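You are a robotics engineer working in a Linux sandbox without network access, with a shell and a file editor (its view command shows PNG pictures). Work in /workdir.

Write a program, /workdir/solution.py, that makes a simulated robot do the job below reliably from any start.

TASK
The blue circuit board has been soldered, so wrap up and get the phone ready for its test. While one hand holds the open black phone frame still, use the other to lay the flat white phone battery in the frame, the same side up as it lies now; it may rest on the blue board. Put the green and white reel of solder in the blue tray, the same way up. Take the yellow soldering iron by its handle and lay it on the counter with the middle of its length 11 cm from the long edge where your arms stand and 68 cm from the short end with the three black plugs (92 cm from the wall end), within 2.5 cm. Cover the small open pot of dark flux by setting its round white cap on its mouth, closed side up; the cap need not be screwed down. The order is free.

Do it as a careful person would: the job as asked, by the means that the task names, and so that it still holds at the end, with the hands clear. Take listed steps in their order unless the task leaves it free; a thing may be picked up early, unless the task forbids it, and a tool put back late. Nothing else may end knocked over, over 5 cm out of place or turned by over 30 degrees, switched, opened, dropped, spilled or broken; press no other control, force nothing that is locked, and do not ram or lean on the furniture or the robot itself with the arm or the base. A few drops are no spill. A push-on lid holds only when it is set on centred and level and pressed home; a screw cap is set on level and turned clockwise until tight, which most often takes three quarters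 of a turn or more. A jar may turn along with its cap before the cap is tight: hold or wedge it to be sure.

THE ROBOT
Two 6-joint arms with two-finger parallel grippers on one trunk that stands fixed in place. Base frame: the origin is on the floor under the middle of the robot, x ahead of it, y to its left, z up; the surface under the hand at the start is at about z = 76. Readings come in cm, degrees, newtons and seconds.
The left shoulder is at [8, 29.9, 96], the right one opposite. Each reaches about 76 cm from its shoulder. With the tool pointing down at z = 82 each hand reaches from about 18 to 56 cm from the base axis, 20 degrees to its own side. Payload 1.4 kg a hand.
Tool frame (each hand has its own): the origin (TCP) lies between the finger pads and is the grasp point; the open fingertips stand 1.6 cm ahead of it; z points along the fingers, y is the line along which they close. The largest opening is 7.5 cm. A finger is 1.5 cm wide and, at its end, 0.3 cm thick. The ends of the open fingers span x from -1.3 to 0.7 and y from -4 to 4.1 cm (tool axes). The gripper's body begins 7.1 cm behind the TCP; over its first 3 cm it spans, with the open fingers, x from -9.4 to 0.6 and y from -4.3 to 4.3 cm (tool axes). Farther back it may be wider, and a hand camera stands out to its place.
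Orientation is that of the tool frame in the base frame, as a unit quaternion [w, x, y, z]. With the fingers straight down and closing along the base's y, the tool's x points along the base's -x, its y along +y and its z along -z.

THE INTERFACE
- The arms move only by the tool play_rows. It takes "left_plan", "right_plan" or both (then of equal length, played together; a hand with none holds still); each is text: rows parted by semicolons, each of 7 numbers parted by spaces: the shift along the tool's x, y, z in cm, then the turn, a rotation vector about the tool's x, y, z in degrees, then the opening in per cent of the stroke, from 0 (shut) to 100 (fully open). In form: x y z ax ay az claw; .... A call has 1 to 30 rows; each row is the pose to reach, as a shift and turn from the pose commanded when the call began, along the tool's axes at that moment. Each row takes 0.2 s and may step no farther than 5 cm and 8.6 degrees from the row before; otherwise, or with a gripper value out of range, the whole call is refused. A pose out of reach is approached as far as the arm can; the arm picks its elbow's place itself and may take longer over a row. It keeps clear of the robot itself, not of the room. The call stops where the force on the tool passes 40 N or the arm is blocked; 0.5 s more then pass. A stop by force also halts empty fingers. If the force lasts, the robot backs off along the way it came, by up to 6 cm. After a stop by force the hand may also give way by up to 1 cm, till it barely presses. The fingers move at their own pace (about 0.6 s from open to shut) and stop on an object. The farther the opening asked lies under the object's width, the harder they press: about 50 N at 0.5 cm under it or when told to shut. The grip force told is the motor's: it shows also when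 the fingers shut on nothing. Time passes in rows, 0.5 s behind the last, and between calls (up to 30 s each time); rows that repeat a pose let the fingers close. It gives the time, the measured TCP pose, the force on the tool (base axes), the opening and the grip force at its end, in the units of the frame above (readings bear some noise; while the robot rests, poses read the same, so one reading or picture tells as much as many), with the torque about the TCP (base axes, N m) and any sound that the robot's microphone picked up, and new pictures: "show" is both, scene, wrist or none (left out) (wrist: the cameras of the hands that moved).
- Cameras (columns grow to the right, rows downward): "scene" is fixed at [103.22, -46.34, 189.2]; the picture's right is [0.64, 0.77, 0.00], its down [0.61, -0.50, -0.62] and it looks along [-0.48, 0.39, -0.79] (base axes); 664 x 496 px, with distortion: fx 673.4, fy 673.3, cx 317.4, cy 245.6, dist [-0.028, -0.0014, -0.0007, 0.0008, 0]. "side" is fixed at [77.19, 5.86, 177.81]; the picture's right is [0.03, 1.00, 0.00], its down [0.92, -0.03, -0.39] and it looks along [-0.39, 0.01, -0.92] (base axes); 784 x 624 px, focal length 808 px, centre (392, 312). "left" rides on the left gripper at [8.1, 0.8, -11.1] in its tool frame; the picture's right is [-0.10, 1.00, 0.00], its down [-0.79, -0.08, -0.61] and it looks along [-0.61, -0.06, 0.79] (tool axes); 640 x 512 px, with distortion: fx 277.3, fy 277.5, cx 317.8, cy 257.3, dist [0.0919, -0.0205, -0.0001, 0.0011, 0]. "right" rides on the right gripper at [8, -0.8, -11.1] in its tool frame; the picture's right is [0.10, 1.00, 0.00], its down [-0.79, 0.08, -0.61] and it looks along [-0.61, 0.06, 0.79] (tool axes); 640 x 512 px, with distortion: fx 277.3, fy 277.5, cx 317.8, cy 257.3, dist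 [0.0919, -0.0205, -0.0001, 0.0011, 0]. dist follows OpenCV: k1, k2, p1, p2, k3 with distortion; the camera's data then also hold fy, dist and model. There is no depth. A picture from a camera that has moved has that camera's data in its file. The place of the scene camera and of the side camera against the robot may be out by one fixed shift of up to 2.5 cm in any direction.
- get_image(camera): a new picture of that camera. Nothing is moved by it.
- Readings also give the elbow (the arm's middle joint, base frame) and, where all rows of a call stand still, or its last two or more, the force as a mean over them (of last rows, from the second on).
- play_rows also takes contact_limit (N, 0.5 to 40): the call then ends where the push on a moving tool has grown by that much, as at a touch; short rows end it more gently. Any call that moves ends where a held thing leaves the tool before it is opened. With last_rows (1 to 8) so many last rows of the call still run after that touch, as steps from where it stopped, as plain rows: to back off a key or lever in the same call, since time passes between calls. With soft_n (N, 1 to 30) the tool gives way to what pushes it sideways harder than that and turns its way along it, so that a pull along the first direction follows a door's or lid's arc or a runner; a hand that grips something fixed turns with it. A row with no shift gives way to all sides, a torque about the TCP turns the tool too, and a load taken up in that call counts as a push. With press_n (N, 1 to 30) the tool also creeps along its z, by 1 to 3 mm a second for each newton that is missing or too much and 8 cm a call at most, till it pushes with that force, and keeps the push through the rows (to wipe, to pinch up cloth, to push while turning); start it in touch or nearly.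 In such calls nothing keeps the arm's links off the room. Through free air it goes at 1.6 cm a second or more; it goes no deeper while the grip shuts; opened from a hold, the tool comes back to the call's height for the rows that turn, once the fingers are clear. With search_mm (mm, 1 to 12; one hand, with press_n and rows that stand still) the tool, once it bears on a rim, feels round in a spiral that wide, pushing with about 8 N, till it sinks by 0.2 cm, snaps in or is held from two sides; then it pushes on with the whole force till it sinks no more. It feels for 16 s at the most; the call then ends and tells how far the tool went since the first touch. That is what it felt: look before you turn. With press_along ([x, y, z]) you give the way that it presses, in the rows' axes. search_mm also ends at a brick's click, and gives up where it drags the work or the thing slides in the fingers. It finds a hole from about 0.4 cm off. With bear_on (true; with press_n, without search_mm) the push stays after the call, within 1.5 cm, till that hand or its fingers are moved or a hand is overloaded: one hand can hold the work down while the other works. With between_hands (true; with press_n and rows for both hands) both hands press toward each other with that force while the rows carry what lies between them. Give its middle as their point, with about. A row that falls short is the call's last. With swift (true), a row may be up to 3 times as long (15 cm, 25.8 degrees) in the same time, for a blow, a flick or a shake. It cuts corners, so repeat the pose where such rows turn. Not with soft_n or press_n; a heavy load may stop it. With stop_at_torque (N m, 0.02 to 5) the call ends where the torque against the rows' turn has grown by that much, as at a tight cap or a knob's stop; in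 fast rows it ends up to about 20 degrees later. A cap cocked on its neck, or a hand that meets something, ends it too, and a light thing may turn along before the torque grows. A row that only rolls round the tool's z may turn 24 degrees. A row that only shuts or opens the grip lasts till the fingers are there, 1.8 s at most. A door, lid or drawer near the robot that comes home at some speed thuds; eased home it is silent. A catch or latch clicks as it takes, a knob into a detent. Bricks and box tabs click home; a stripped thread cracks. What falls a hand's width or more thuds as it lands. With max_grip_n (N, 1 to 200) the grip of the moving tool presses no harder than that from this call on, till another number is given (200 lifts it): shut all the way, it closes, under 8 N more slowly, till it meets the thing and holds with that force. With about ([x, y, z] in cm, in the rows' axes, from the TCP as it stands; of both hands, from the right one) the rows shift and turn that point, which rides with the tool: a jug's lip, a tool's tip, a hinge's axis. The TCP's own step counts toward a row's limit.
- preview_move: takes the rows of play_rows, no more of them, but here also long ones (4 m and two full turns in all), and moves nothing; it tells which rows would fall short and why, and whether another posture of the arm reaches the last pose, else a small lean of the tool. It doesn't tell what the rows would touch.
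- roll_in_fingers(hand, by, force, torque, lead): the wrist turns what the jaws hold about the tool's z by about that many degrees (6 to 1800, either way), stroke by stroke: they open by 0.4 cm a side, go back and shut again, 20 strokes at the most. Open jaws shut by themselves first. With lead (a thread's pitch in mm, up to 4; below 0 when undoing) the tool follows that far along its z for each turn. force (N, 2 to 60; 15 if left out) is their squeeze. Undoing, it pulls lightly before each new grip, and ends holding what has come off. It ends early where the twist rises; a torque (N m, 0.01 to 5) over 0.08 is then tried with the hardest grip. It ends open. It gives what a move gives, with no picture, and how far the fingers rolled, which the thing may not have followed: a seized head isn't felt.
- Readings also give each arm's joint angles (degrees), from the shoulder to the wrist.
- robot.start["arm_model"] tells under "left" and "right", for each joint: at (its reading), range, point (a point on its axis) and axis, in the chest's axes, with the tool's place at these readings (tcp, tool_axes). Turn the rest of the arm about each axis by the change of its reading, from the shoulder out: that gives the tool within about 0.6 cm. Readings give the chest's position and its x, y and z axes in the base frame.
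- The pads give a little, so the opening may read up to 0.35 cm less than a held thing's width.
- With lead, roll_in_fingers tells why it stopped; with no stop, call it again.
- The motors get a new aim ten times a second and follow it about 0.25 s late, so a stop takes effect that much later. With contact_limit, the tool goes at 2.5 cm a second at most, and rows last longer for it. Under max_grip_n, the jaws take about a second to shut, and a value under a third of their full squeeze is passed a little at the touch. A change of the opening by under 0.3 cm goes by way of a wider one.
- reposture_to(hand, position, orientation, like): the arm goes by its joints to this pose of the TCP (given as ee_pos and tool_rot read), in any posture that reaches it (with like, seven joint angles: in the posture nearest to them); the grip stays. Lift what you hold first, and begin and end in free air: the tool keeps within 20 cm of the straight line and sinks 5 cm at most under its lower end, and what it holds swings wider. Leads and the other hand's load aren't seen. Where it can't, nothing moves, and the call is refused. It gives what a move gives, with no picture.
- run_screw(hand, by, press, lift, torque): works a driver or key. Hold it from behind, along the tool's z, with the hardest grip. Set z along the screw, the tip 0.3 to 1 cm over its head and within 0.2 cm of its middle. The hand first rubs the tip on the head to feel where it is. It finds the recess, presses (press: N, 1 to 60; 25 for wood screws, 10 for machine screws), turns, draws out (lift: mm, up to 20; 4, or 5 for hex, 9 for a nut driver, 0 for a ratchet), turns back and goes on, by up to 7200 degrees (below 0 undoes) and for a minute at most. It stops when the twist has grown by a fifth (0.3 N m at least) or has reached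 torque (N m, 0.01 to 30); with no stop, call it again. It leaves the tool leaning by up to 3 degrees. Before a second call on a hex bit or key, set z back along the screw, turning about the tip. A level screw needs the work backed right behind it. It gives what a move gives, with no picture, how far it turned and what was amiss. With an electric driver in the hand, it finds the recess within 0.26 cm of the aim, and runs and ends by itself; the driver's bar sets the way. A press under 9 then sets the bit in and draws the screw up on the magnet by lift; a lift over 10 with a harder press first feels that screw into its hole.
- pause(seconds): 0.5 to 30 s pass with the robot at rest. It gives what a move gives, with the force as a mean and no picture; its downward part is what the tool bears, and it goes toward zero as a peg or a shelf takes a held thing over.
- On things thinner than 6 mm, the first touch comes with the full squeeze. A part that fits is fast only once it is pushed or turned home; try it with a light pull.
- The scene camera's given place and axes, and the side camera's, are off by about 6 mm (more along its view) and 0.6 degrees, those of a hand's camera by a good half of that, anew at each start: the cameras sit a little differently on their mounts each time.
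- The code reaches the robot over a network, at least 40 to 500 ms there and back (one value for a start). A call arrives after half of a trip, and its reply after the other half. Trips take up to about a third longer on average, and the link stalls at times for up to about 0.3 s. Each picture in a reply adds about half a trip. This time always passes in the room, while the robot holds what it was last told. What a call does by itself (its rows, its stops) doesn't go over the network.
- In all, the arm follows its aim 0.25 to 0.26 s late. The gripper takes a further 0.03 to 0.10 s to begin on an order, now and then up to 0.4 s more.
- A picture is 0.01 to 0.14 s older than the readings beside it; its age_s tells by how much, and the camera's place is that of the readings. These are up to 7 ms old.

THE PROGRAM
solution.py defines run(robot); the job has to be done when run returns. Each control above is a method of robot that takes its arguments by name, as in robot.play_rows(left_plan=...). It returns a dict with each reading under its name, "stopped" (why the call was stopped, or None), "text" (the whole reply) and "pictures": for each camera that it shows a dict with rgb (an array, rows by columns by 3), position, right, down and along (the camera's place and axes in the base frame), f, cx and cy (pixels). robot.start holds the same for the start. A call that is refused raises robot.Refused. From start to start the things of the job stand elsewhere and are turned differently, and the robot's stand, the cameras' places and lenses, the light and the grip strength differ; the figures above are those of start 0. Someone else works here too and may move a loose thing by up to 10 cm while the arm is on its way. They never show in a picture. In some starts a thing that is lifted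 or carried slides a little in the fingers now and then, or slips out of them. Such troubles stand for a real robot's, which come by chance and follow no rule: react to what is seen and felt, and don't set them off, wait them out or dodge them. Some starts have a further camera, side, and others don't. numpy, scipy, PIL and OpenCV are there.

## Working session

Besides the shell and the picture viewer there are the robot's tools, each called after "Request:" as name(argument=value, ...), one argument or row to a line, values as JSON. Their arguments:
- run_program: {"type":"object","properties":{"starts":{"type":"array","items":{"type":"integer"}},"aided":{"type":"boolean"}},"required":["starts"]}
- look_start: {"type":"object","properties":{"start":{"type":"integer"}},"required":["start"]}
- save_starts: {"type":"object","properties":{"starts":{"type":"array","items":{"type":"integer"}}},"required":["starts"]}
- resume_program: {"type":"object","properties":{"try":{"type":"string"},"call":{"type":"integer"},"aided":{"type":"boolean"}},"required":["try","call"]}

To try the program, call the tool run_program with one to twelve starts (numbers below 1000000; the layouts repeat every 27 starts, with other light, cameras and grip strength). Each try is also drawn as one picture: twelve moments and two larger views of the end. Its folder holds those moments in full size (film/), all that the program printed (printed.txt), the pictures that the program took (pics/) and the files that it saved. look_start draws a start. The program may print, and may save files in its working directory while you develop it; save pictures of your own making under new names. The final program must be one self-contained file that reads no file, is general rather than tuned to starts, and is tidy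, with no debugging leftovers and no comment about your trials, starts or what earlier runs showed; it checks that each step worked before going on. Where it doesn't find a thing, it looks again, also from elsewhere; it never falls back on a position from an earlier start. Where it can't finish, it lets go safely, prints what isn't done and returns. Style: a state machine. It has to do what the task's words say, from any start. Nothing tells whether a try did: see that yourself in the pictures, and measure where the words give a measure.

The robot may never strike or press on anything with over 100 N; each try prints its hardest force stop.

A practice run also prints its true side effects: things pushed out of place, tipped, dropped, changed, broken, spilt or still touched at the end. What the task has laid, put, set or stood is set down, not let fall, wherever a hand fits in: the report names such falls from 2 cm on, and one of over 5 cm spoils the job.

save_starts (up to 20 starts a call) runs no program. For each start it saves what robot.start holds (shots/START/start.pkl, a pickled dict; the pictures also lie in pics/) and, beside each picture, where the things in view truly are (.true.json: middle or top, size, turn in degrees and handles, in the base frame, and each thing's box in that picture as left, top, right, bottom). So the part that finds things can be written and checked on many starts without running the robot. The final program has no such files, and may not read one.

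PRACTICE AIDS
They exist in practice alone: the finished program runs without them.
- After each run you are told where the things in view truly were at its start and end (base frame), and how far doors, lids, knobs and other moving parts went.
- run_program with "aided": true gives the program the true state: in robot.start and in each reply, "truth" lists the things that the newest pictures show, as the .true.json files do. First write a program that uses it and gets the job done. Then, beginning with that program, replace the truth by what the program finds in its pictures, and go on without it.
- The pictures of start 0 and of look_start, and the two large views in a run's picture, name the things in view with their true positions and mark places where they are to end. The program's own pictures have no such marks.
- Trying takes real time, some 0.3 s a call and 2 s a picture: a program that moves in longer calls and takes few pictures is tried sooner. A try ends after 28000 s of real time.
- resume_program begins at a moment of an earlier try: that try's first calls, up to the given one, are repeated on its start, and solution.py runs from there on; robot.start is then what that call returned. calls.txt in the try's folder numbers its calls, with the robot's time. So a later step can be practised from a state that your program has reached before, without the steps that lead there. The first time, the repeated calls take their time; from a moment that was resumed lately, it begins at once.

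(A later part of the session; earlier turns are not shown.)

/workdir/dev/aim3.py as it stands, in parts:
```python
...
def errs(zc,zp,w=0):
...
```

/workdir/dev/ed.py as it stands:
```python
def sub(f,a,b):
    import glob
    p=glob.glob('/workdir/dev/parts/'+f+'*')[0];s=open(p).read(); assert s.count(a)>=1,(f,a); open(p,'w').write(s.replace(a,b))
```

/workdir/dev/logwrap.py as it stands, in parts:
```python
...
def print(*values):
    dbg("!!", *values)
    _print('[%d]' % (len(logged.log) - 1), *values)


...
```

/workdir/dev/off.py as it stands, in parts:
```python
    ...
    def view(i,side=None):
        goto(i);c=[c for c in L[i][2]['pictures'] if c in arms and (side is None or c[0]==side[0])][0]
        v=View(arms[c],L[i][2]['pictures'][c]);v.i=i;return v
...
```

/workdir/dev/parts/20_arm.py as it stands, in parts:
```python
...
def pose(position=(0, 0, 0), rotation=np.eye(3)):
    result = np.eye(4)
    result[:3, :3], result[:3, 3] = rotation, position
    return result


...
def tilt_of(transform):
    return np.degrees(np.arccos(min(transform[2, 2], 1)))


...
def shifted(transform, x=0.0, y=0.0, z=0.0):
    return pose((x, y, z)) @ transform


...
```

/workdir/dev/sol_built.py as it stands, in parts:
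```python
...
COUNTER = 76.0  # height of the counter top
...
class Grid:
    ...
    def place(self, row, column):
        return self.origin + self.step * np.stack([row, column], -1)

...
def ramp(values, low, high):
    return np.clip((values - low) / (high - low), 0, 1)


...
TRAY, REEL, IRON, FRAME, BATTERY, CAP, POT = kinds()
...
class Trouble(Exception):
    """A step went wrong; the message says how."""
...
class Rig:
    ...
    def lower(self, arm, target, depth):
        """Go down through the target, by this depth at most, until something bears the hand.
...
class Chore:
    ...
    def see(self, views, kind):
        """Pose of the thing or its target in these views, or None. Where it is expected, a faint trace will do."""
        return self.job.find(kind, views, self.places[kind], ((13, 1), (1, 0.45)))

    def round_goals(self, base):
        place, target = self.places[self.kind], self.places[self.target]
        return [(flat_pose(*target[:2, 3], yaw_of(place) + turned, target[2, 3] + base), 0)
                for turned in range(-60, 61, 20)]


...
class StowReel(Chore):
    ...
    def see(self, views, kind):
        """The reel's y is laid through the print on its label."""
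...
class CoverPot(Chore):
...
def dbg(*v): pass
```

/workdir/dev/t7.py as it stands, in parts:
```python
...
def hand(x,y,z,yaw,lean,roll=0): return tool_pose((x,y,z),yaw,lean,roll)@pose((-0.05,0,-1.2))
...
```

```bash
cd /workdir && cat dev/parts/60_rig.py
```

```text
# ---------------------------------------------------------------- motion

STROKE = 7.5  # widest opening of the fingers
GRIP_POINT = np.array([0.05, 0, 1.2])  # between the ends of the pads, in the tool frame
GIVE = (0, 1, 1, 3, 3, 3)  # how soft each joint is, against the shoulder
PRESS = 1.8  # how far a hand that holds a thing down is aimed below it: some 6 N
TRAVEL = COUNTER + 10  # lowest height of the tool at which it passes over all that stands on the counter


class Trouble(Exception):
    """A step went wrong; the message says how."""


def wrap(angle, period=360):
    return (angle + period / 2) % period - period / 2


def heading(tool):
    return np.degrees(np.arctan2(-tool[0, 1], tool[1, 1]))


def at_height(transform, z):
    return shifted(transform, z=z - transform[2, 3])


def apart(first, second):
    """Level distance between two poses."""
    return np.linalg.norm(first[:2, 3] - second[:2, 3])


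def hand_pose(point, yaw, lean, roll=0.0, gap=0.0):
    """The grip point stands over this point, and the lower fingertip reaches down to its height."""
    hand = tool_pose(point, yaw, lean, roll) @ pose(-GRIP_POINT)
    return shifted(hand, z=point[2] - apply(hand, np.array([0.6, -np.sign(roll) * gap / 2, 1.6]))[2])


def strain(arm, hand):
    """How near this pose brings the arm to its limits, or its elbow to straight; infinite if it is out of reach."""
    joints, short = arm.joints_for(hand)
    room = np.degrees(np.minimum(joints - arm.limits[:, 0], arm.limits[:, 1] - joints)) - (0, 0, 24, 0, 0, 0)
    return np.inf if short > 0.05 or room.min() < 3 else np.sum((8 / room) ** 2)


def in_reach(arm, hand):
    """This pose, drawn back toward the shoulder if it would overstretch the arm."""
    inward = (arm.points[1] - hand[:3, 3]) * (1, 1, 0)
    drawn = (shifted(hand, *back * inward / np.linalg.norm(inward)) for back in np.arange(0, 8, 0.5))
    return next((each for each in drawn if strain(arm, each) < np.inf), hand)


def hand_points(hand, gap):
    """Points all over a hand."""
    shares = np.linspace(0, 1, 5)[:, None, None, None]
    solids = [solid + shares * (solid[:, None] - solid) for solid in hand_solids(gap)]
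    return apply(hand, np.vstack([solid.reshape(-1, 3) for solid in solids]))


def clearance(hand, gap, points):
    """How far these points stay from a hand."""
    local = np.c_[apply(np.linalg.inv(hand), points), np.ones(len(points))]
    return min((local @ ConvexHull(solid).equations.T).max(1).min() for solid in hand_solids(gap))


def viewpoint(arm, point, aside, height=22):
    """A pose from which the hand's camera looks down on this point, as steeply as the arm's reach allows."""
    yaw = np.degrees(np.arctan2(*(point - arm.points[0])[1::-1]))
    for lean in range(0, 50, 4):
        back = height * np.tan(np.radians(lean + 18))
        eye = apply(flat_pose(*point[:2], yaw), np.array([-back, aside, height]))
        target = tool_pose(eye, yaw, lean) @ pose(-CAMERA)
        if strain(arm, target) < 0.3:
            break
    return target


class Rig:
    """Moves the arms to true poses, feels for contact and takes pictures."""

    def __init__(self, robot):
        self.robot = robot
        self.arms = self.left, self.right = [Arm(side, robot.start) for side in ("left", "right")]

    def play(self, rows, **options):
        plans = {}
        for arm, own in rows.items():
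            lines = (" ".join(f"{value:.3f}" for value in (*row, arm.opening)) for row in own)
            plans[arm.side + "_plan"] = "; ".join(lines)
        try:
            reply = self.robot.play_rows(**plans, **options)
        except self.robot.Refused as refusal:
            raise Trouble(f"a move was refused: {refusal}") from refusal
        for arm in self.arms:
            arm.update(reply)
        if reply["stopped"]:
            raise Trouble(f"a move was stopped: {reply['stopped']}")
        return reply

    def look(self, *arms):
        """Views from these hands, once they are at rest."""
        for _ in range(4):
            before = [np.r_[arm.joints, arm.gap / 20] for arm in arms]
            reply = self.play({arm: np.zeros((1, 6)) for arm in arms}, show="wrist")
            if np.abs(np.subtract(before, [np.r_[arm.joints, arm.gap / 20] for arm in arms])).max() < 0.03:
                break
        return [View(arm, reply["pictures"][arm.side]) for arm in arms]

    def step(self, steps, pace, share=1.0):
        """Shift and turn each tool by its step, given in its own frame, or by that share of it."""
        ways = {arm: share * np.repeat([1, 180 / np.pi], 3) * pose_vector(step) for arm, step in steps.items()}
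        length = max(max(np.linalg.norm(way[:3]) / 4, np.linalg.norm(way[3:]) / 8) for way in ways.values())
        count = min(int(length / pace) + 1, 30)
        self.play({arm: np.outer(np.arange(1, count + 1) / count, way) for arm, way in ways.items()})

    def move(self, targets, pace=1.0, share=1.0):
        """Take each arm straight to its target, or that share of the way."""
        readings = {arm: arm.reading_for(in_reach(arm, target)) for arm, target in targets.items()}
        self.step({arm: np.linalg.inv(arm.read) @ reading for arm, reading in readings.items()}, pace, share)

    def bear(self, arm, depth, give=GIVE):
        """Press harder, or ease off. Each joint's aim turns as far as the load bends it, so the fingertips stay put."""
        tool, jacobian = arm.forward(arm.joints)
        joints = arm.joints - depth * np.multiply(give, jacobian[2]) / jacobian[2, 1] ** 2
        self.step({arm: np.linalg.inv(tool) @ arm.forward(joints)[0]}, 0.25)

    def go(self, arm, target, pace=1.0):
        """Move one arm, turning the way that its wrist allows."""
        swing = heading(target) - heading(arm.tool)
        if abs(swing) > 150:
            self.move({arm: pose_about(arm.tool[:3, 3], (0, 0, np.radians(swing / 2))) @ arm.tool}, pace)
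        self.move({arm: target}, pace)

    def rise(self, arm, z):
        """Go straight up to this height; from the counter in short steps, as the joints come free one by one."""
        start = arm.tool
        for _ in range(20):
            height = arm.tool[2, 3]
            if height > z - 0.5:
                break
            creeping = height < min(start[2, 3] + 0.5, TRAVEL - 3)
            self.move({arm: at_height(start, height + 0.6 if creeping else z)}, 0.4)
            dbg("      rise", arm.tool[:3, 3] - start[:3, 3])  # DBG

    def grip(self, arm, gap, force=200):
        """Open or shut the fingers. A thing that shifts between them can end the call early, so it gets a second go."""
        arm.opening = 100 * min(gap / STROKE, 1)
        try:
            self.play({arm: np.zeros((3, 6))}, max_grip_n=force)
        except Trouble:
            dbg("   regrip")  # DBG
            self.play({arm: np.zeros((3, 6))}, max_grip_n=force)

    def lower(self, arm, target, depth):
        """Go down through the target, by this depth at most, until something bears the hand.

        The joints are soft, so a touch shows in that the hand lags behind its command.
        Gives the height over the target at which the hand came to rest.
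        """
        lag = 0.0
        for _ in range(40):
            height = arm.tool[2, 3] - target[2, 3]
            if height < -depth or lag > max(0.55, 2.1 * ramp(height, 0.15, 1.2)):
                return height
            stride, share = np.clip(height - 1.2, 0.3, 1.0), 1.0 if apart(arm.tool, target) > 0.35 else 0.6
            self.move({arm: at_height(target, arm.tool[2, 3] - stride / share)}, share=share)
            sunk = height - (arm.tool[2, 3] - target[2, 3])
            lag = 0.0 if sunk > 0.6 * stride else lag + stride - sunk
            dbg("      lower", arm.tool[:3, 3] - target[:3, 3], "lag", lag, "ang", difference(arm.tool, target)[1])  # DBG
            if apart(arm.tool, target) > 2:
                break
        raise Trouble("the hand was hindered on its way down")

    def park(self, arm):
        self.rise(arm, TRAVEL)
        arm.opening = 100.0
        self.go(arm, tool_pose((36, np.copysign(34, arm.points[0][1]), 97)))
```

```bash
cd /workdir && cat dev/parts/50_find.py && cat dev/aim3.py && cat dev/build.sh dev/final.sh
```

```text
# ---------------------------------------------------------------- finding things

def ramp(values, low, high):
    return np.clip((values - low) / (high - low), 0, 1)


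def traits(rgb, seen, grid):
    """How much each place of a mosaic has of each trait, from 0 to 1."""
    red, green, blue = cv2.split(np.maximum(rgb, 0))
    grey, most = (red + green + blue) / 3, np.maximum(np.maximum(red, green), blue) + 0.05
    smooth = grid.blur(grey, 0.06)
    ink = cv2.morphologyEx(smooth, cv2.MORPH_BLACKHAT, grid.disc(0.7))
    white = ramp(grey, 0.5, 0.75) * ramp((most - np.minimum(np.minimum(red, green), blue)) / most, 0.35, 0.2)
    found = {
        "blue": ramp((blue - red) / most, 0.2, 0.4) * ramp((blue - green) / most, 0.03, 0.12),
        "green": ramp((green - np.maximum(red, blue)) / most, 0.05, 0.2),
        "yellow": ramp((green - blue) / most, 0.2, 0.4) * ramp((red - green) / most, 0.0, 0.1) * ramp(red, 0.3, 0.5),
        "dark": ramp(most, 0.65, 0.35),
        "white": white,
        "print": cv2.dilate(ramp(ink, 0.02, 0.09), grid.disc(0.5)) * white,
    }
    found.update({"no " + name: 1 - image for name, image in found.items()})
    found["seen"] = cv2.erode(np.float32(seen), np.ones((3, 3)))
    found = {name: image * found["seen"] for name, image in found.items()}
    slope = np.dstack(np.gradient(np.log(smooth + 0.1), grid.step))
    slope = slope * cv2.erode(found["seen"], np.ones((3, 3)))[..., None]
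    found["darker outside"] = -slope / (np.linalg.norm(slope, axis=2, keepdims=True) + 0.12)
    found["lighter outside"] = -found["darker outside"]
    return found


class Box:
    """A rectangle with round corners, whose middle lies on the x axis of a thing."""

    def __init__(self, length, width, radius=0.0, middle=0.0):
        self.half, self.radius, self.middle = np.array([length, width]) / 2, radius, middle

    def distance(self, x, y):
        """From the outline, negative inside."""
        x, y = np.abs(x - self.middle) - self.half[0] + self.radius, np.abs(y) - self.half[1] + self.radius
        return np.hypot(np.maximum(x, 0), np.maximum(y, 0)) + np.minimum(np.maximum(x, y), 0) - self.radius

    def outline(self, step=0.2):
        """Points of the outline and their outward normals."""
        core, points, normals = self.half - self.radius, [], []
        for quarter, (sign_x, sign_y) in enumerate(((1, 1), (-1, 1), (-1, -1), (1, -1))):
            corner = core * (sign_x, sign_y)
            for angle in quarter * np.pi / 2 + np.arange(0, np.pi / 2, step / max(self.radius, 1e-3)):
                normals.append(np.array([np.cos(angle), np.sin(angle)]))
                points.append(corner + self.radius * normals[-1])
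            normal = np.round([np.cos((quarter + 1) * np.pi / 2), np.sin((quarter + 1) * np.pi / 2)])
            for run in np.arange(0, 2 * core[quarter % 2], step):
                normals.append(normal)
                points.append(corner + self.radius * normal + run * np.array([-normal[1], normal[0]]))
        return np.array(points) + (self.middle, 0), np.array(normals)


def disc(diameter):
    return Box(diameter, diameter, diameter / 2)


class Kind:
    """What a thing looks like from above.

    Each sign is a trait that holds between two distances from the outline of a box. They are sought on the
    plane at height `level`, in cells of size `step`, and `least` is the score that counts as found. The thing looks
    the same after a turn by `period` (0 if it is round) and may stand at any of the heights in `bases`. `rim` serves
    a fine fit: an outline, the heights at which its near and its far side show, and whether it is darker outside (1)
    or inside (-1). `tilt` is how far that fit may lean, in radians.
    """

    def __init__(self, name, body, height, level, period, step, least, signs, rim=None, tilt=0.001, bases=(0,)):
        self.name, self.body, self.height, self.level, self.bases = name, body, height, level, bases
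        self.period, self.step, self.least, self.signs, self.rim, self.tilt = period, step, least, signs, rim, tilt
        self.reach = np.linalg.norm(body.half) + 1.5

    def scores(self, found, grid, yaw):
        """How well the thing, turned so, fits at each place of the grid."""
        along = np.arange(-round(self.reach / grid.step), round(self.reach / grid.step) + 1) * grid.step
        x, y = along[:, None], along[None, :]
        cos, sin = np.cos(np.radians(yaw)), np.sin(np.radians(yaw))
        result = 1.0
        for trait, box, inner, outer in self.signs:
            distance = box.distance(cos * x + sin * y, cos * y - sin * x)
            area = np.clip(np.minimum(distance - inner, outer - distance) / grid.step + 0.5, 0, 1)
            area = area / area.sum()
            if found[trait].ndim == 2:
                mean = cv2.filter2D(found[trait], -1, area)
            else:
                mean = sum(cv2.filter2D(np.ascontiguousarray(found[trait][..., axis]), -1, area * normal)
                           for axis, normal in enumerate(np.gradient(distance, grid.step)))
            seen = cv2.filter2D(found["seen"], -1, area)
            result = result * np.maximum(mean + 0.4 * np.maximum(0.7 - seen, 0), 0) / np.maximum(seen, 0.7)
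        return result

    def peaks(self, views, grid, yaws, base, allowed, count=1):
        """Scores and poses of the best fits."""
        found = traits(*mosaic(views, grid, base + self.level), grid)
        scores = np.array([self.scores(found, grid, yaw) * allowed for yaw in yaws])
        for _ in range(count):
            index, *cell = np.unravel_index(scores.argmax(), scores.shape)
            x, y = grid.place(*cell)
            yield scores.max(), flat_pose(x, y, yaws[index], COUNTER + base)
            unlike = np.abs(wrap(yaws - yaws[index], self.period or 360)) > 45
            scores = scores * ((np.hypot(grid.x - x, grid.y - y) > self.body.half[1]) | unlike[:, None, None])

    def search(self, views, guess, radius, swing=180, corner=np.eye(4)):
        """Score and pose of the best fit within this radius and swing of a guess, and behind the counter's edge."""
        centre, base = guess[:2, 3], guess[2, 3] - COUNTER
        grid = Grid.around(centre, radius + self.reach, self.step)
        yaw_step = np.degrees(2 * self.step / (self.reach - 1.5))
        swing = min(swing, self.period / 2)
        yaws = yaw_of(guess) + np.arange(-swing, swing + 1e-6, yaw_step)
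        behind_edge = (grid.x - corner[0, 3]) * corner[0, 0] + (grid.y - corner[1, 3]) * corner[1, 0]
        allowed = (np.hypot(grid.x - centre[0], grid.y - centre[1]) <= radius) & (behind_edge > self.body.half.min())
        fits = []
        for _, place in self.peaks(views, grid, yaws, base, allowed, 4 if self.rim else 1):
            fine = Grid.around(place[:2, 3], 0.6 + self.reach, self.step / 2.5)
            near = yaw_of(place) + np.linspace(-0.8, 0.8, 9) * yaw_step if self.period else [0]
            close_by = np.hypot(fine.x - place[0, 3], fine.y - place[1, 3]) <= 0.6
            score, place = next(self.peaks(views, fine, near, base, close_by))
            if self.rim:
                place = fit_rim(self, place, views)
                score *= rim_support(self, place, views)
            fits.append((score, place))
        return max(fits, key=lambda fit: fit[0])


def kinds():
    tray, reel, frame = Box(10, 16, 1.0), disc(5.4), Box(15.6, 8.6, 1.0)
    battery, cap, mouth = Box(6.3, 4.5, 0.1), disc(3.45), disc(2.6)
    handle, grip, collar = Box(12.6, 1.6, 0.5, -4.0), Box(12.6, 2.4, 0.5, -4.0), Box(1.3, 1.4, 0.3, 2.95)
    return (
        Kind("tray", tray, height=1.6, level=0.8, period=180, step=0.3, least=0.45,
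             signs=[("blue", tray, -2, 0), ("no blue", tray, 0, 1.2),
                    ("no blue", Box(1, 14, 0, 5.8), -9, 0), ("no blue", Box(1, 14, 0, -5.8), -9, 0)]),
        Kind("reel", reel, height=3.0, level=3.0, period=0, step=0.15, least=0.2,
             signs=[("green", reel, -0.45, 0), ("white", reel, -1.9, -0.55), ("dark", reel, -9, -2.3)],
             rim=(disc(4.5), 3.15, 3.15, 1), tilt=0.3, bases=(0, 0.7, 1.4)),
        Kind("iron", Box(26.9, 2.2, 0.5), height=2.2, level=1.1, period=360, step=0.3, least=0.45,
             signs=[("yellow", handle, -9, 0), ("no yellow", grip, 0, 0.9), ("dark", collar, -9, 0)]),
        Kind("frame", frame, height=0.7, level=0.35, period=180, step=0.25, least=0.14,
             signs=[("dark", frame, -0.7, 0), ("no dark", frame, 0, 0.8), ("no white", frame, -9, 0),
                    ("no dark", frame, -1.7, -1.0)],
             rim=(frame, 0.1, 0.65, -1)),
        Kind("battery", battery, height=0.55, level=0.55, period=180, step=0.12, least=0.15,
             signs=[("darker outside", battery, -0.1, 0.1), ("white", battery, -9, 0), ("print", battery, -9, -0.5)],
             rim=(battery, 0.5, 0.5, 1), tilt=0.1),
        Kind("cap", cap, height=0.95, level=0.95, period=0, step=0.1, least=0.38,
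             signs=[("darker outside", cap, -0.08, 0.08), ("white", cap, -9, -0.1), ("no print", cap, -9, -0.4)],
             rim=(cap, 0.87, 0.87, 1), tilt=0.3),
        Kind("pot", disc(3.1), height=4.7, level=4.7, period=0, step=0.1, least=0.28,
             signs=[("lighter outside", mouth, -0.15, 0.15), ("dark", mouth, -9, -0.25), ("no dark", mouth, 0.2, 0.5)],
             rim=(mouth, 4.8, 4.8, -1)),
    )


TRAY, REEL, IRON, FRAME, BATTERY, CAP, POT = kinds()


def rim_offsets(kind, place, view, span):
    """Points and normals of a thing's rim, how far outward of each the picture has an edge, and how sure that is."""
    box, near, far, polarity = kind.rim
    points, normals = box.outline()
    facing = (normals * (apply(np.linalg.inv(place), view.camera[:3, 3])[:2] - points)).sum(1) > 0
    points, normals = apply(place, np.c_[points, np.where(facing, near, far)]), normals @ place[:3, :2].T
    tangents = np.cross(place[:3, 2], normals)
    pixels = view.project(points)
    outward, along = ((view.project(points + 0.01 * way) - pixels) / 0.01 for way in (normals, tangents))
    along /= np.linalg.norm(along, axis=1, keepdims=True) + 1e-9
    across = along[:, ::-1] * (1, -1)
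    detail = (across * outward).sum(1)
    across, detail = across * np.sign(detail)[:, None], np.abs(detail) + 1e-6
    steps = np.arange(-14, 14.1, 0.5)
    probes = pixels[:, None] + across[:, None] * steps[:, None]
    shade = sum(view.sample(view.rgb, probes + along[:, None] * side).mean(2) for side in (-1, 0, 1)) / 3
    clear = view.sample(np.float32(view.clear), probes) > 0.99
    fall = polarity * (shade[:, :-4] - shade[:, 4:]) * (clear[:, :-4] & clear[:, 4:])
    offsets = steps[2:-2] / detail[:, None]
    peaks = (fall > np.roll(fall, 1, 1)) & (fall >= np.roll(fall, -1, 1)) & (np.abs(steps[2:-2]) < 12.5)
    index = (np.sqrt(np.maximum(fall, 0)) * peaks * np.exp(-(offsets / span) ** 2 / 2)).argmax(1)
    before, peak, after = (fall[np.arange(len(fall)), np.clip(index + k, 0, fall.shape[1] - 1)] for k in (-1, 0, 1))
    offset = (steps[2:-2][index] + 0.25 * (after - before) / np.maximum(2 * peak - before - after, 1e-6)) / detail
    return points, normals, offset, ramp(peak, 0.01, 0.08) * (index > 0) * (detail > 3) * detail


def fit_rim(kind, place, views):
    """The pose at which a thing's rim meets the edges in these views. Its height and tilt take several views."""
    start = place
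    spread = np.array([1, 1, 0.3, kind.tilt, kind.tilt, 0.1]) * (1 if len(views) > 1 else (1, 1, 0.01, 0.01, 0.01, 1))
    for span in (0.25, 0.2, 0.15, 0.12, 0.08, 0.06, 0.06):
        gone = np.r_[0, 0, place[2, 3] - start[2, 3], np.cross(start[:3, 2], place[:3, 2])[:2], 0]
        rows, misses = [np.diag(1 / spread)], [-gone / spread]
        for view in views:
            points, normals, offsets, weight = rim_offsets(kind, place, view, span)
            rays = points - view.camera[:3, 3]
            across = normals - np.outer((normals * rays).sum(1) / (rays @ place[:3, 2]), place[:3, 2])
            weight = weight * 0.5 / (1 + (offsets / span) ** 2)
            rows.append(np.c_[across, np.cross(points - place[:3, 3], across)] * weight[:, None])
            misses.append(offsets * weight)
        step = np.linalg.lstsq(np.vstack(rows), np.concatenate(misses), rcond=None)[0]
        place = pose(place[:3, 3] + step[:3], turn(step[3:]) @ place[:3, :3])
    return place


def rim_support(kind, place, views):
    """The share of a thing's rim at which these views have an edge."""
    seen, met = 0, 0
    for view in views:
        points, _, offsets, weight = rim_offsets(kind, place, view, 0.06)
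        clear = view.sample(np.float32(view.clear), view.project(points))[:, 0] > 0.99
        if clear.mean() > 0.4:
            seen, met = seen + clear.sum(), met + (clear & (weight > 2) & (np.abs(offsets) < 0.08)).sum()
    return met / max(seen, 0.8 * len(points))


def near_edge(views):
    """Pose of a point on the counter's near edge: x points across the counter, y along the edge."""
    grid = Grid(*views[0].arm.region)
    rgb, seen = mosaic(views, grid, 0.0)
    grey = grid.blur(rgb.mean(2), 0.08)
    bare_behind = np.roll(cv2.erode(ramp(grey, 0.6, 0.8) * seen, np.ones((9, 9))), -9, axis=0)
    rise = np.clip(np.gradient(grey, axis=0), -0.03, 0.03) * cv2.erode(np.float32(seen), np.ones((5, 5))) * bare_behind
    x, y, best = grid.x + 0 * grid.y, grid.y + 0 * grid.x, (-np.inf, 0, 0)
    for angle in np.radians(np.arange(-12, 12.01, 0.15)):
        lines = np.round((x * np.cos(angle) + y * np.sin(angle)) / grid.step).astype(int).ravel()
        votes = np.bincount(lines, rise.ravel())
        best = max(best, (votes.max(), votes.argmax() * grid.step, angle))
    views[0].arm.dbg = best  # DBG
    return flat_pose(0, 0, np.degrees(best[2]), 0) @ pose((best[1], 0, COUNTER))


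def counter_corner(left_views, right_views):
    """Pose of the counter's near corner at the plug end, or None unless both hands agree on its edge."""
    edge, grid = near_edge(right_views), Grid(*right_views[0].arm.region)
    gap, angle = difference(edge, near_edge(left_views))
    rgb, seen = mosaic(right_views, grid, 0.0)
    along = np.arange(grid.y.min() + 2, -40, grid.step)
    strip = grid.cell(apply(edge, np.array([[(u, v, 0) for u in np.arange(0.8, 6, 0.2)] for v in along])))
    top = np.maximum(ramp(grid.blur(rgb.mean(2), 0.08), 0.7, 0.88), traits(rgb, seen, grid)["blue"])
    profile = ((top - 0.55) * seen)[strip].sum(1) / np.maximum(seen[strip].sum(1), 10)
    end = np.cumsum(profile).argmin()
    dbg("   edge", gap, angle, profile[max(end - 30, 0):end].mean(), profile[end:end + 30].mean())  # DBG
    if gap > 5 or angle > 5 or end < 30 or profile[end:end + 30].mean() - profile[end - 30:end].mean() < 0.35:
        return None
    return edge @ pose((0, along[end], 0))
import sys; sys.path.insert(0,'dev')
from off import *
D=pickle.load(open('dev/aim2.pkl','rb'))
def ground(p,eye,h,z,k=1):
    if z is None: return p
    ray=p+(0,0,h)-eye; return p+k*ray*(76+z-p[2])/ray[2]
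def errs(zc,zp,w=0):
    E=[]
    for d in D:
        cap,pot=ground(d['cap'],d['ec'],.95,zc),ground(d['pot'],d['ep'],4.7,zp)
        if w: pot=pot+w*(d['close'][zp]-pot)*(1,1,0)
        inh=np.linalg.inv(d['tg'])@pose(cap+(0,0,.475)); inh[1,3]=0
        e=pot+(0,0,2.35)-d['tp']-((d['tcar']@inh)[:3,3]-d['tc'])
        y=d['tcar'][:3,1]; x=np.cross(y,(0,0,1)); E.append((e@x,e@y,e[2]))
    return np.array(E)
for a in [(None,None),(0,0),(0,0.1),(0.1,0.1),(0.1,0.2),(None,0.2),(0,0,.3),(0,0,.5),(0,0.1,.3),(0,0.1,.5),(0.1,0.2,.5),(0,0,1)]:
    E=errs(*a); print(str(a).ljust(16),'mean',E.mean(0),'sd',E.std(0).round(3).tolist(),'min',E.min(0),'max',E.max(0))
#!/bin/bash
# usage: build.sh [extra files]  -> solution.py with the logging wrapper
cd /workdir && cat dev/parts/*.py "$@" dev/logwrap.py > solution.py && python3 -c "import solution"
#!/bin/bash
# the tidy program: the parts without their debugging lines
cd /workdir && cat dev/parts/*.py | grep -v '# DBG' > solution.py && python3 -c "import solution" && ! grep -n 'dbg\|DBG' solution.py
```

```bash
cd /workdir && cat dev/aim.py dev/aim2.py && ls runs | tail -20 && ls runs/040* && diff dev/bak/b18/70_job.py dev/parts/70_job.py; ls dev/bak/b18 dev/bak/b19
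```

```text
import sys; sys.path.insert(0,'dev')
from off import *
vec=lambda s:np.array([float(v) for v in s.split()])
R=[]
for run in sorted(sum([glob.glob('runs/%s_start*'%k) for k in sys.argv[1:]],[])):
    tr=open(run+'/trace.txt').read()
    m=re.search(r'\[(\d+)\] cover cap(.*?)\[(\d+)\]    height (\S+)',tr,re.S)
    if not m: continue
    head=tr[:m.start()]; c=int(m[1]); g=int(re.findall(r'\[(\d+)\] lift cap',head)[-1]); ap=head.rindex('approach cap')
    cap=vec(re.findall(r'find cap \S+ \[(.*?)\]',head[:ap])[-1]); goal=vec(re.findall(r'goal \[(.*?)\]',head)[-1])
    cc=vec(re.findall(r'confirm cap \S+ \[(.*?)\]',head)[-1]); cp=vec(re.findall(r'confirm pot \S+ \[(.*?)\]',head)[-1])
    L=pickle.load(open(run+'/log.pkl','rb')); arm=Arm('left',L[0][2])
    arm.errors=np.array(ast.literal_eval(re.findall(r'errors (\[.*?\]) (\[.*?\])',tr)[-1][0])); tools=[]
    for n,k,o in L: arm.update(o); tools.append(arm.tool)
    T=lambda i,n:np.array([t['centre'] for t in L[i][2]['truth'] if t['name']==n][0])
    try: t0,tg,tc,tp=truth(L,g-3)['white flux pot cap']['centre'],T(g,'white flux pot cap'),T(c,'white flux pot cap'),T(c,'small flux pot')
    except Exception as e: continue
    inh=np.linalg.inv(tools[g])@pose(cap+(0,0,.475)); pred=(tools[c]@inh)[:3,3]
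    a=cap+(0,0,.475)-t0; b=goal-(0,0,4.2-2.35)-tp; cerr=pred-tc; err=b-cerr
    gl=[np.array(vec(x)) for x in re.findall(r'lower \[(.*?)\]',head[head.rindex('grasp cap'):])]
    row=[err[0],err[2],(b-a)[0],(b-a)[2],(a-cerr)[0],(a-cerr)[2],(tg-t0)[0],cc[0],cp[0],tp[0],cap[2]-76,goal[2]-80.2,gl[-1][0],gl[-1][2],(tools[g][:3,3]-tools[g-2][:3,3])[0]]
    R.append(row)
    if abs(err[0])>0.22: print(run[5:].ljust(14),np.array(row))
R=np.array(R); names='errx errz visx visz carryx carryz gripshift confcap confpot potx capz potz lastx lastz closex'.split()
print(len(R)); 
for j,n in enumerate(names): print(n.ljust(9),'mean %.2f sd %.2f  corr errx %.2f errz %.2f'%(R[:,j].mean(),R[:,j].std(),np.corrcoef(R[:,0],R[:,j])[0,1],np.corrcoef(R[:,1],R[:,j])[0,1]))
np.save('dev/aim.npy',R)
import sys; sys.path.insert(0,'dev')
from off import *
vec=lambda s:np.array([float(v) for v in s.split()])
cv2.setNumThreads(1)
D=[]
for run in sorted(sum([glob.glob('runs/%s_start*'%k) for k in sys.argv[1:]],[])):
    tr=open(run+'/trace.txt').read()
    m=re.search(r'\[(\d+)\] cover cap(.*?)\[(\d+)\]    height (\S+)',tr,re.S)
    if not m: continue
    head=tr[:m.start()]; c=int(m[1]); g=int(re.findall(r'\[(\d+)\] lift cap',head)[-1]); ap=head.rindex('approach cap')
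    ic,cap=re.findall(r'\[(\d+)\]    find cap \S+ \[(.*?)\]',head[:ap])[-1]; ip,pot=re.findall(r'\[(\d+)\]    find pot \S+ \[(.*?)\]',head[:ap])[-1]
    L,arms,view,goto=replay(run); arm=arms['left']
    pics=[i for i,(n,k,o) in enumerate(L) if 'left' in o['pictures']]
    two=lambda i:[view(j,'left') for j in sorted({[p for p in pics if p<=i][-1], [p for p in pics if p<=i and L[p+1][1].get('show')!='wrist' and p<i][-1]})]
    vc,vp,vcar=two(int(ic)),two(int(ip)),view(c,'left')
    goto(g); tg=arm.tool; goto(c); tcar=arm.tool
    T=lambda i,n:np.array([t['centre'] for t in L[i][2]['truth'] if t['name']==n][0])
    tc,tp=T(c,'white flux pot cap'),T(c,'small flux pot')
    cap,pot=flat_pose(*vec(cap)[:2],0,vec(cap)[2]),flat_pose(*vec(pot)[:2],0,vec(pot)[2])
    inh=np.linalg.inv(tg)@cap
    vcar.hide(apply(tcar@inh,np.array([(*xy,z) for xy in CAP.body.outline(0.5)[0] for z in (0,0.95)])),3)
    close={}
    eye=lambda vs:np.mean([v.camera[:3,3] for v in vs],0)
    for z in (0,0.1,0.2):
        ray=pot[:3,3]+(0,0,4.7)-eye(vp); p=shifted(pot,*ray*(76+z-pot[2,3])/ray[2]); close[z]=fit_rim(POT,p,[vcar])[:3,3]
    D.append(dict(run=run,cap=cap[:3,3],pot=pot[:3,3],ec=eye(vc),ep=eye(vp),tg=tg,tcar=tcar,tc=tc,tp=tp,close=close,ecar=vcar.camera[:3,3]))
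pickle.dump(D,open('dev/aim2.pkl','wb'))
027_start1023
028_start1014
028_start1017
029_start1017
030_start1014
031_start1017
032_start1017
033_start1017
034_start1014
035_start1014
036_start1014
037_start1014
038_start1014
039_start1014
040_start1017
040_start120
040_start200
040_start32
040_start37
040_start38
runs/040_start1017:
calls.txt
film
film.png
log.pkl
pics
printed.txt
solution.py
trace.txt

runs/040_start120:
calls.txt
film
film.png
log.pkl
pics
printed.txt
solution.py
trace.txt

runs/040_start200:
calls.txt
film
film.png
log.pkl
pics
printed.txt
solution.py
trace.txt

runs/040_start32:
calls.txt
film
film.png
log.pkl
pics
printed.txt
solution.py
trace.txt

runs/040_start37:
calls.txt
film
film.png
log.pkl
pics
printed.txt
solution.py
trace.txt

runs/040_start38:
calls.txt
film
film.png
log.pkl
pics
printed.txt
solution.py
trace.txt
483c483,484
<         height = rig.lower(arm, self.seat @ pose((0, 0.18, 0)), -0.6)
---
>         on_rim = shifted(self.seat @ pose((0, 0.18, 0)), z=POT.height - CoverPot.SEAT)
>         height = rig.lower(arm, on_rim, -0.25)  # not pressed on: the hand would spring as it lets go
486c487
<         if height > 1.3:
---
>         if height > 0.8:
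dev/bak/b18:
10_head.py
20_arm.py
30_view.py
40_calib.py
50_find.py
60_rig.py
70_job.py
solution_final.py

dev/bak/b19:
10_head.py
20_arm.py
30_view.py
40_calib.py
50_find.py
60_rig.py
70_job.py
```

```bash
cd /workdir && for r in runs/040_start*; do echo == $r; awk '/cover cap/{f=1} f{print} /locate cap/{if(f)exit}' $r/trace.txt | grep -v rise | cut -c1-130; done; cat dev/parts/30_view.py | head -70
```

```text
== runs/040_start1017
[216] cover cap
[217]       lower [ 0.1  -0.07  2.96] lag 0.00 ang 0.61
[218]       lower [ 0.08 -0.12  1.92] lag 0.00 ang 0.41
[219]       lower [ 0.22 -0.17  1.24] lag 0.00 ang 0.37
[220]       lower [-0.05 -0.15  0.71] lag 0.00 ang 0.22
[221]       lower [-0.07 -0.08  0.56] lag 0.15 ang 0.25
[222]       lower [-0.1  -0.04  0.15] lag 0.00 ang 0.48
[222]    height 0.15 [-0.24  0.12 -0.61]
[223] nudge cap
[225]       lower [0.17 0.55 0.46] lag 0.15 ang 0.47
[226]       lower [-0.4  -0.04 -0.56] lag 0.00 ang 0.84
[226]    nudge [ 0.6  -0.64  0.31]
[232] locate cap
== runs/040_start120
[211] cover cap
[212]       lower [ 0.11 -0.2   2.99] lag 0.00 ang 0.17
[213]       lower [ 0.01 -0.18  2.22] lag 0.00 ang 0.17
[214]       lower [-0.05 -0.12  1.27] lag 0.00 ang 0.07
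[215]       lower [ 0.   -0.14  1.05] lag 0.00 ang 0.25
[216]       lower [ 0.08 -0.07  0.75] lag 0.00 ang 0.21
[217]       lower [ 0.08 -0.09  0.48] lag 0.00 ang 0.21
[218]       lower [-0.05 -0.03  0.08] lag 0.00 ang 0.31
[218]    height 0.08 [-0.23  0.17 -0.53]
[219] nudge cap
[221]       lower [-0.07  0.62  0.15] lag 0.00 ang 0.35
[222]       lower [ 0.1  -0.11 -0.08] lag 0.00 ang 0.25
[222]    nudge [-0.02 -0.63  0.1 ]
[228] locate cap
== runs/040_start200
[219] cover cap
[220]       lower [-0.02  0.06  3.24] lag 0.00 ang 0.27
[221]       lower [-0.21 -0.05  2.17] lag 0.00 ang 0.26
[222]       lower [-0.1  -0.05  1.05] lag 0.00 ang 0.26
[223]       lower [-0.1  -0.04  0.71] lag 0.00 ang 0.50
[224]       lower [ 0.01 -0.03  0.53] lag 0.12 ang 0.17
[225]       lower [-0.06 -0.08  0.2 ] lag 0.00 ang 0.60
[225]    height 0.20 [-0.27  0.11 -0.64]
[226] nudge cap
[228]       lower [0.1  0.22 0.41] lag 0.37 ang 0.36
[229]       lower [0.02 0.15 0.06] lag 0.00 ang 0.37
[229]    nudge [-0.05 -0.35 -0.04]
[236] locate cap
== runs/040_start32
[230] cover cap
[231]       lower [0.15 0.02 2.62] lag 0.00 ang 0.59
[232]       lower [-0.02  0.01  1.61] lag 0.00 ang 0.31
[233]       lower [ 0.13 -0.1   1.4 ] lag 0.20 ang 0.11
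[234]       lower [ 0.14 -0.14  1.01] lag 0.00 ang 0.16
[235]       lower [ 0.1  -0.17  0.63] lag 0.00 ang 0.35
[236]       lower [ 0.09 -0.13  0.33] lag 0.00 ang 0.31
[237]       lower [-0.05 -0.14  0.09] lag 0.00 ang 0.31
[237]    height 0.09 [-0.18  0.08 -0.58]
[238] nudge cap
[240]       lower [-0.34  0.26 -0.14] lag 0.00 ang 0.58
[240]    nudge [ 0.21 -0.11  0.05]
[246] locate cap
== runs/040_start37
[212] cover cap
[213]       lower [-0.04  0.09  3.1 ] lag 0.00 ang 0.40
[214]       lower [ 0.17 -0.02  2.55] lag 0.45 ang 0.15
[215]       lower [-0.03 -0.    1.46] lag 0.00 ang 0.28
[216]       lower [ 0.03 -0.06  1.17] lag 0.00 ang 0.23
[217]       lower [ 0.02 -0.07  0.8 ] lag 0.00 ang 0.06
[218]       lower [-0.05 -0.08  0.56] lag 0.00 ang 0.06
[219]       lower [-0.06 -0.06  0.36] lag 0.00 ang 0.06
[220]       lower [ 0.1  -0.04  0.33] lag 0.26 ang 0.34
[221]       lower [ 0.25 -0.1   0.31] lag 0.55 ang 0.82
[222]       lower [ 0.34 -0.12  0.28] lag 0.81 ang 1.07
[222]    height 0.28 [-0.7   0.06 -0.47]
[223] nudge cap
[224]    nudge [0.22 0.1  0.05]
[231] locate cap
== runs/040_start38
[238] cover cap
[239]       lower [-0.04 -0.25  2.99] lag 0.00 ang 0.20
[240]       lower [-0.13 -0.26  2.17] lag 0.00 ang 0.36
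[241]       lower [-0.11 -0.23  1.01] lag 0.00 ang 0.45
[242]       lower [-0.11 -0.15  0.68] lag 0.00 ang 0.40
[243]       lower [-0.   -0.11  0.23] lag 0.00 ang 0.23
[243]    height 0.23 [-0.35  0.07 -0.64]
[244] nudge cap
[246]       lower [0.03 0.61 0.68] lag 0.26 ang 0.38
[247]       lower [-0.07 -0.03  0.15] lag 0.00 ang 0.52
[248]       lower [-0.08 -0.03 -0.04] lag 0.00 ang 0.37
[248]    nudge [ 0.08 -0.53 -0.  ]
[254] locate cap


# ---------------------------------------------------------------- pictures

class Grid:
    """A patch of the counter as a picture from above: rows along x, columns along y."""

    def __init__(self, x0, x1, y0, y1, step=0.1):
        self.origin, self.step = np.array([x0, y0], float), step
        self.shape = (round((x1 - x0) / step), round((y1 - y0) / step))
        self.x = (x0 + step * np.arange(self.shape[0], dtype=np.float32))[:, None]
        self.y = (y0 + step * np.arange(self.shape[1], dtype=np.float32))[None, :]

    @classmethod
    def around(cls, point, radius, step=0.1):
        return cls(point[0] - radius, point[0] + radius, point[1] - radius, point[1] + radius, step)

    def place(self, row, column):
        return self.origin + self.step * np.stack([row, column], -1)

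    def cell(self, points):
        """Nearest row and column of these points."""
        index = np.round((points[..., :2] - self.origin) / self.step).astype(int)
        return tuple(np.moveaxis(np.clip(index, 0, np.array(self.shape) - 1), -1, 0))

    def blur(self, image, size):
        return cv2.GaussianBlur(image, (0, 0), size / self.step)

    def disc(self, diameter):
        return cv2.getStructuringElement(cv2.MORPH_ELLIPSE, (int(diameter / self.step) | 1,) * 2)


CAMERA = np.array([8.1, 0, -11.1])  # in the tool frame


def hand_solids(gap):
    """Corners of the two fingers, the gripper's body and its camera, in the tool frame."""
    sections = ((1.6, (-0.6, 0.7), (0, 0.35)), (-7.1, (-9.4, 0.7), (0, 3.0)))
    finger = np.array([(x, y + gap / 2, z) for z, xs, ys in sections for x in xs for y in ys])
    body = np.array([(x, y, z) for x in (-9.4, 1.0) for y in (-6, 6) for z in (-6.4, -14)])
    camera = CAMERA + [(x, y, z) for x, z in ((1.7, 1.3), (3.1, -0.5), (-1.7, -1.3), (-0.3, -3.1)) for y in (-3, 3)]
    return [finger, finger * (1, -1, 1), body, camera]


class View:
    """A picture of a hand's camera, freed of distortion, and the pose that it was taken from."""

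    SPREAD = np.r_[[0.04] * 3, np.radians([0.08] * 3)]  # of the errors that the arm's calibration leaves

    def __init__(self, arm, picture):
        self.arm, self.joints, self.gap = arm, arm.joints, arm.gap
        self.read_tool, self.errors = arm.read, np.zeros(6)
        axes = nearest_rotation([picture[name] for name in ("right", "down", "along")])
        self.read = arm.backlash @ pose(picture["position"], axes)
        self.lens = np.array([[picture["f"], 0, picture["cx"]],
                              [0, picture.get("fy", picture["f"]), picture["cy"]],
                              [0, 0, 1]])
        size = picture["rgb"].shape[1::-1]
        maps = cv2.initUndistortRectifyMap(self.lens, np.array(picture.get("dist", np.zeros(5)), float), None,
                                           self.lens, size, cv2.CV_32FC1)
        self.rgb = cv2.remap(picture["rgb"], *maps, cv2.INTER_CUBIC, borderMode=cv2.BORDER_REPLICATE).astype(np.float32)
        self.clear = cv2.remap(np.ones(size[::-1], np.uint8), *maps, cv2.INTER_NEAREST)
        self.settle()
        for solid in hand_solids(arm.gap)[:3]:
            self.hide(apply(self.tool, solid))
        self.rgb /= self.counter_colour()

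    def camera_at(self, errors):
        return self.arm.correction(self.joints, errors) @ self.read @ small_pose(errors[12:]) @ small_pose(self.errors)
```

```bash
cd /workdir && python3 - <<'EOF'
import sys; sys.path.insert(0,'dev')
from ed import sub
sub('60','''    def lower(self, arm, target, depth):
        """Go down through the target, by this depth at most, until something bears the hand.

        The joints are soft, so a touch shows in that the hand lags behind its command.
''','''    def lower(self, arm, target, depth, push=0.55):
        """Go down through the target, by this depth at most, until something bears the hand.

        The joints are soft, so a touch shows in that the hand lags behind its command: near the target, by `push`.
''')
sub('60','lag > max(0.55, 2.1 * ramp(height, 0.15, 1.2))','lag > max(push, 2.1 * ramp(height, 0.15, 1.2))')
sub('70','''        return super().see(views, kind)

    def goals(self):
        return self.round_goals(self.SEAT)
''','''        place = super().see(views, kind)
        if place is None or abs(place[2, 3] - COUNTER) > 0.6 or tilt_of(place) > 5:
            return place
        # Pictures tell direction better than distance: move it along the line of sight until it stands on the counter.
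        sight = place[:3, 3] + (0, 0, kind.height) - np.mean([view.camera[:3, 3] for view in views], axis=0)
        dbg("   ground", kind.name, sight * (COUNTER + 0.05 - place[2, 3]) / sight[2], tilt_of(place))  # DBG
        return shifted(place, *sight * (COUNTER + 0.05 - place[2, 3]) / sight[2])

    def goals(self):
        return self.round_goals(self.SEAT)
''')
sub('70','''        on_rim = shifted(self.seat @ pose((0, 0.18, 0)), z=POT.height - CoverPot.SEAT)
        height = rig.lower(arm, on_rim, -0.25)  # not pressed on: the hand would spring as it lets go
''','''        over_rim = shifted(self.seat @ pose((0, 0.18, 0)), z=POT.height - CoverPot.SEAT + 0.35)
        height = rig.lower(arm, over_rim, 0, push=0.2)  # pressed on the rim, the soft arm would creep forward
''')
sub('70','''        if height > 0.8:
            raise Trouble("the cap did not come down to the pot")''','''        if height > 0.6:
            raise Trouble("the cap did not come down to the pot")''')
EOF
python3 - <<'EOF'
import sys; sys.path.insert(0,'/workdir/dev')
import os; os.chdir('/workdir')
exec(open('dev/aim3.py').read().split('for a in')[0])
for a in [(None,None),(0,0),(0.05,0.05),(0,0.1),(0.1,0.1)]:
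    E=errs(*a); print(str(a).ljust(16),'mean',E.mean(0),'sd',E.std(0).round(3).tolist(),'min',E.min(0),'max',E.max(0))
print(np.array([d['cap'][2] for d in D]).round(2)); print(np.array([d['pot'][2] for d in D]).round(2))
EOF
grep -h "find cap" runs/040*/trace.txt | head -3; grep -n "def tilt_of" -A3 dev/parts/20_arm.py; grep -n "def levelled" -A4 dev/parts/*.py
```

```text
(None, None)     mean [-0.07 -0.03  0.06] sd [0.141, 0.082, 0.144] min [-0.33 -0.21 -0.28] max [0.28 0.13 0.4 ]
(0, 0)           mean [ 0.07 -0.05 -0.06] sd [0.094, 0.064, 0.075] min [-0.13 -0.18 -0.31] max [0.27 0.08 0.07]
(0.05, 0.05)     mean [ 0.05 -0.04 -0.06] sd [0.095, 0.066, 0.075] min [-0.16 -0.19 -0.31] max [0.26 0.07 0.07]
(0, 0.1)         mean [-0.02 -0.04  0.04] sd [0.101, 0.069, 0.075] min [-0.25 -0.2  -0.21] max [0.22 0.07 0.17]
(0.1, 0.1)       mean [ 0.03 -0.04 -0.06] sd [0.097, 0.069, 0.075] min [-0.19 -0.2  -0.31] max [0.25 0.07 0.07]
[76.06 76.12 76.   76.27 76.37 76.18 75.98 76.04 76.09 76.06 76.37 76.14 76.07 76.23 75.9  76.23 76.13 76.1  76.08 76.04 76.06 76.04 76.15 76.07 76.12 75.89 76.17 76.02 76.09 76.1  75.9  76.1  76.28 76.12 76.09 76.15
 76.07 76.11 75.99 76.02 76.16 76.11 76.28 76.31]
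[76.23 76.11 76.28 76.3  76.43 76.28 76.04 76.19 76.3  76.05 76.29 76.14 76.19 76.26 76.16 76.38 76.35 76.11 76.13 76.27 76.31 76.2  76.18 76.12 76.24 76.15 76.16 76.31 76.2  76.34 76.31 76.27 76.3  76.29 76.38 76.28
 76.19 76.2  76.19 76.21 76.19 76.25 76.01 76.27]
[18]    find cap 0.80 [50.21 38.52 75.98] -0.03
[194]    find cap 0.84 [50.3  38.51 75.99] -0.00
[18]    find cap 0.85 [48.21 38.78 76.01] -0.02
57:def tilt_of(transform):
58-    return np.degrees(np.arccos(min(transform[2, 2], 1)))
59-
60-
dev/parts/20_arm.py:61:def levelled(transform):
dev/parts/20_arm.py-62-    return flat_pose(*transform[:2, 3], yaw_of(transform), transform[2, 3])
dev/parts/20_arm.py-63-
dev/parts/20_arm.py-64-
dev/parts/20_arm.py-65-def tool_pose(position, yaw=0.0, lean=0.0, roll=0.0):
```

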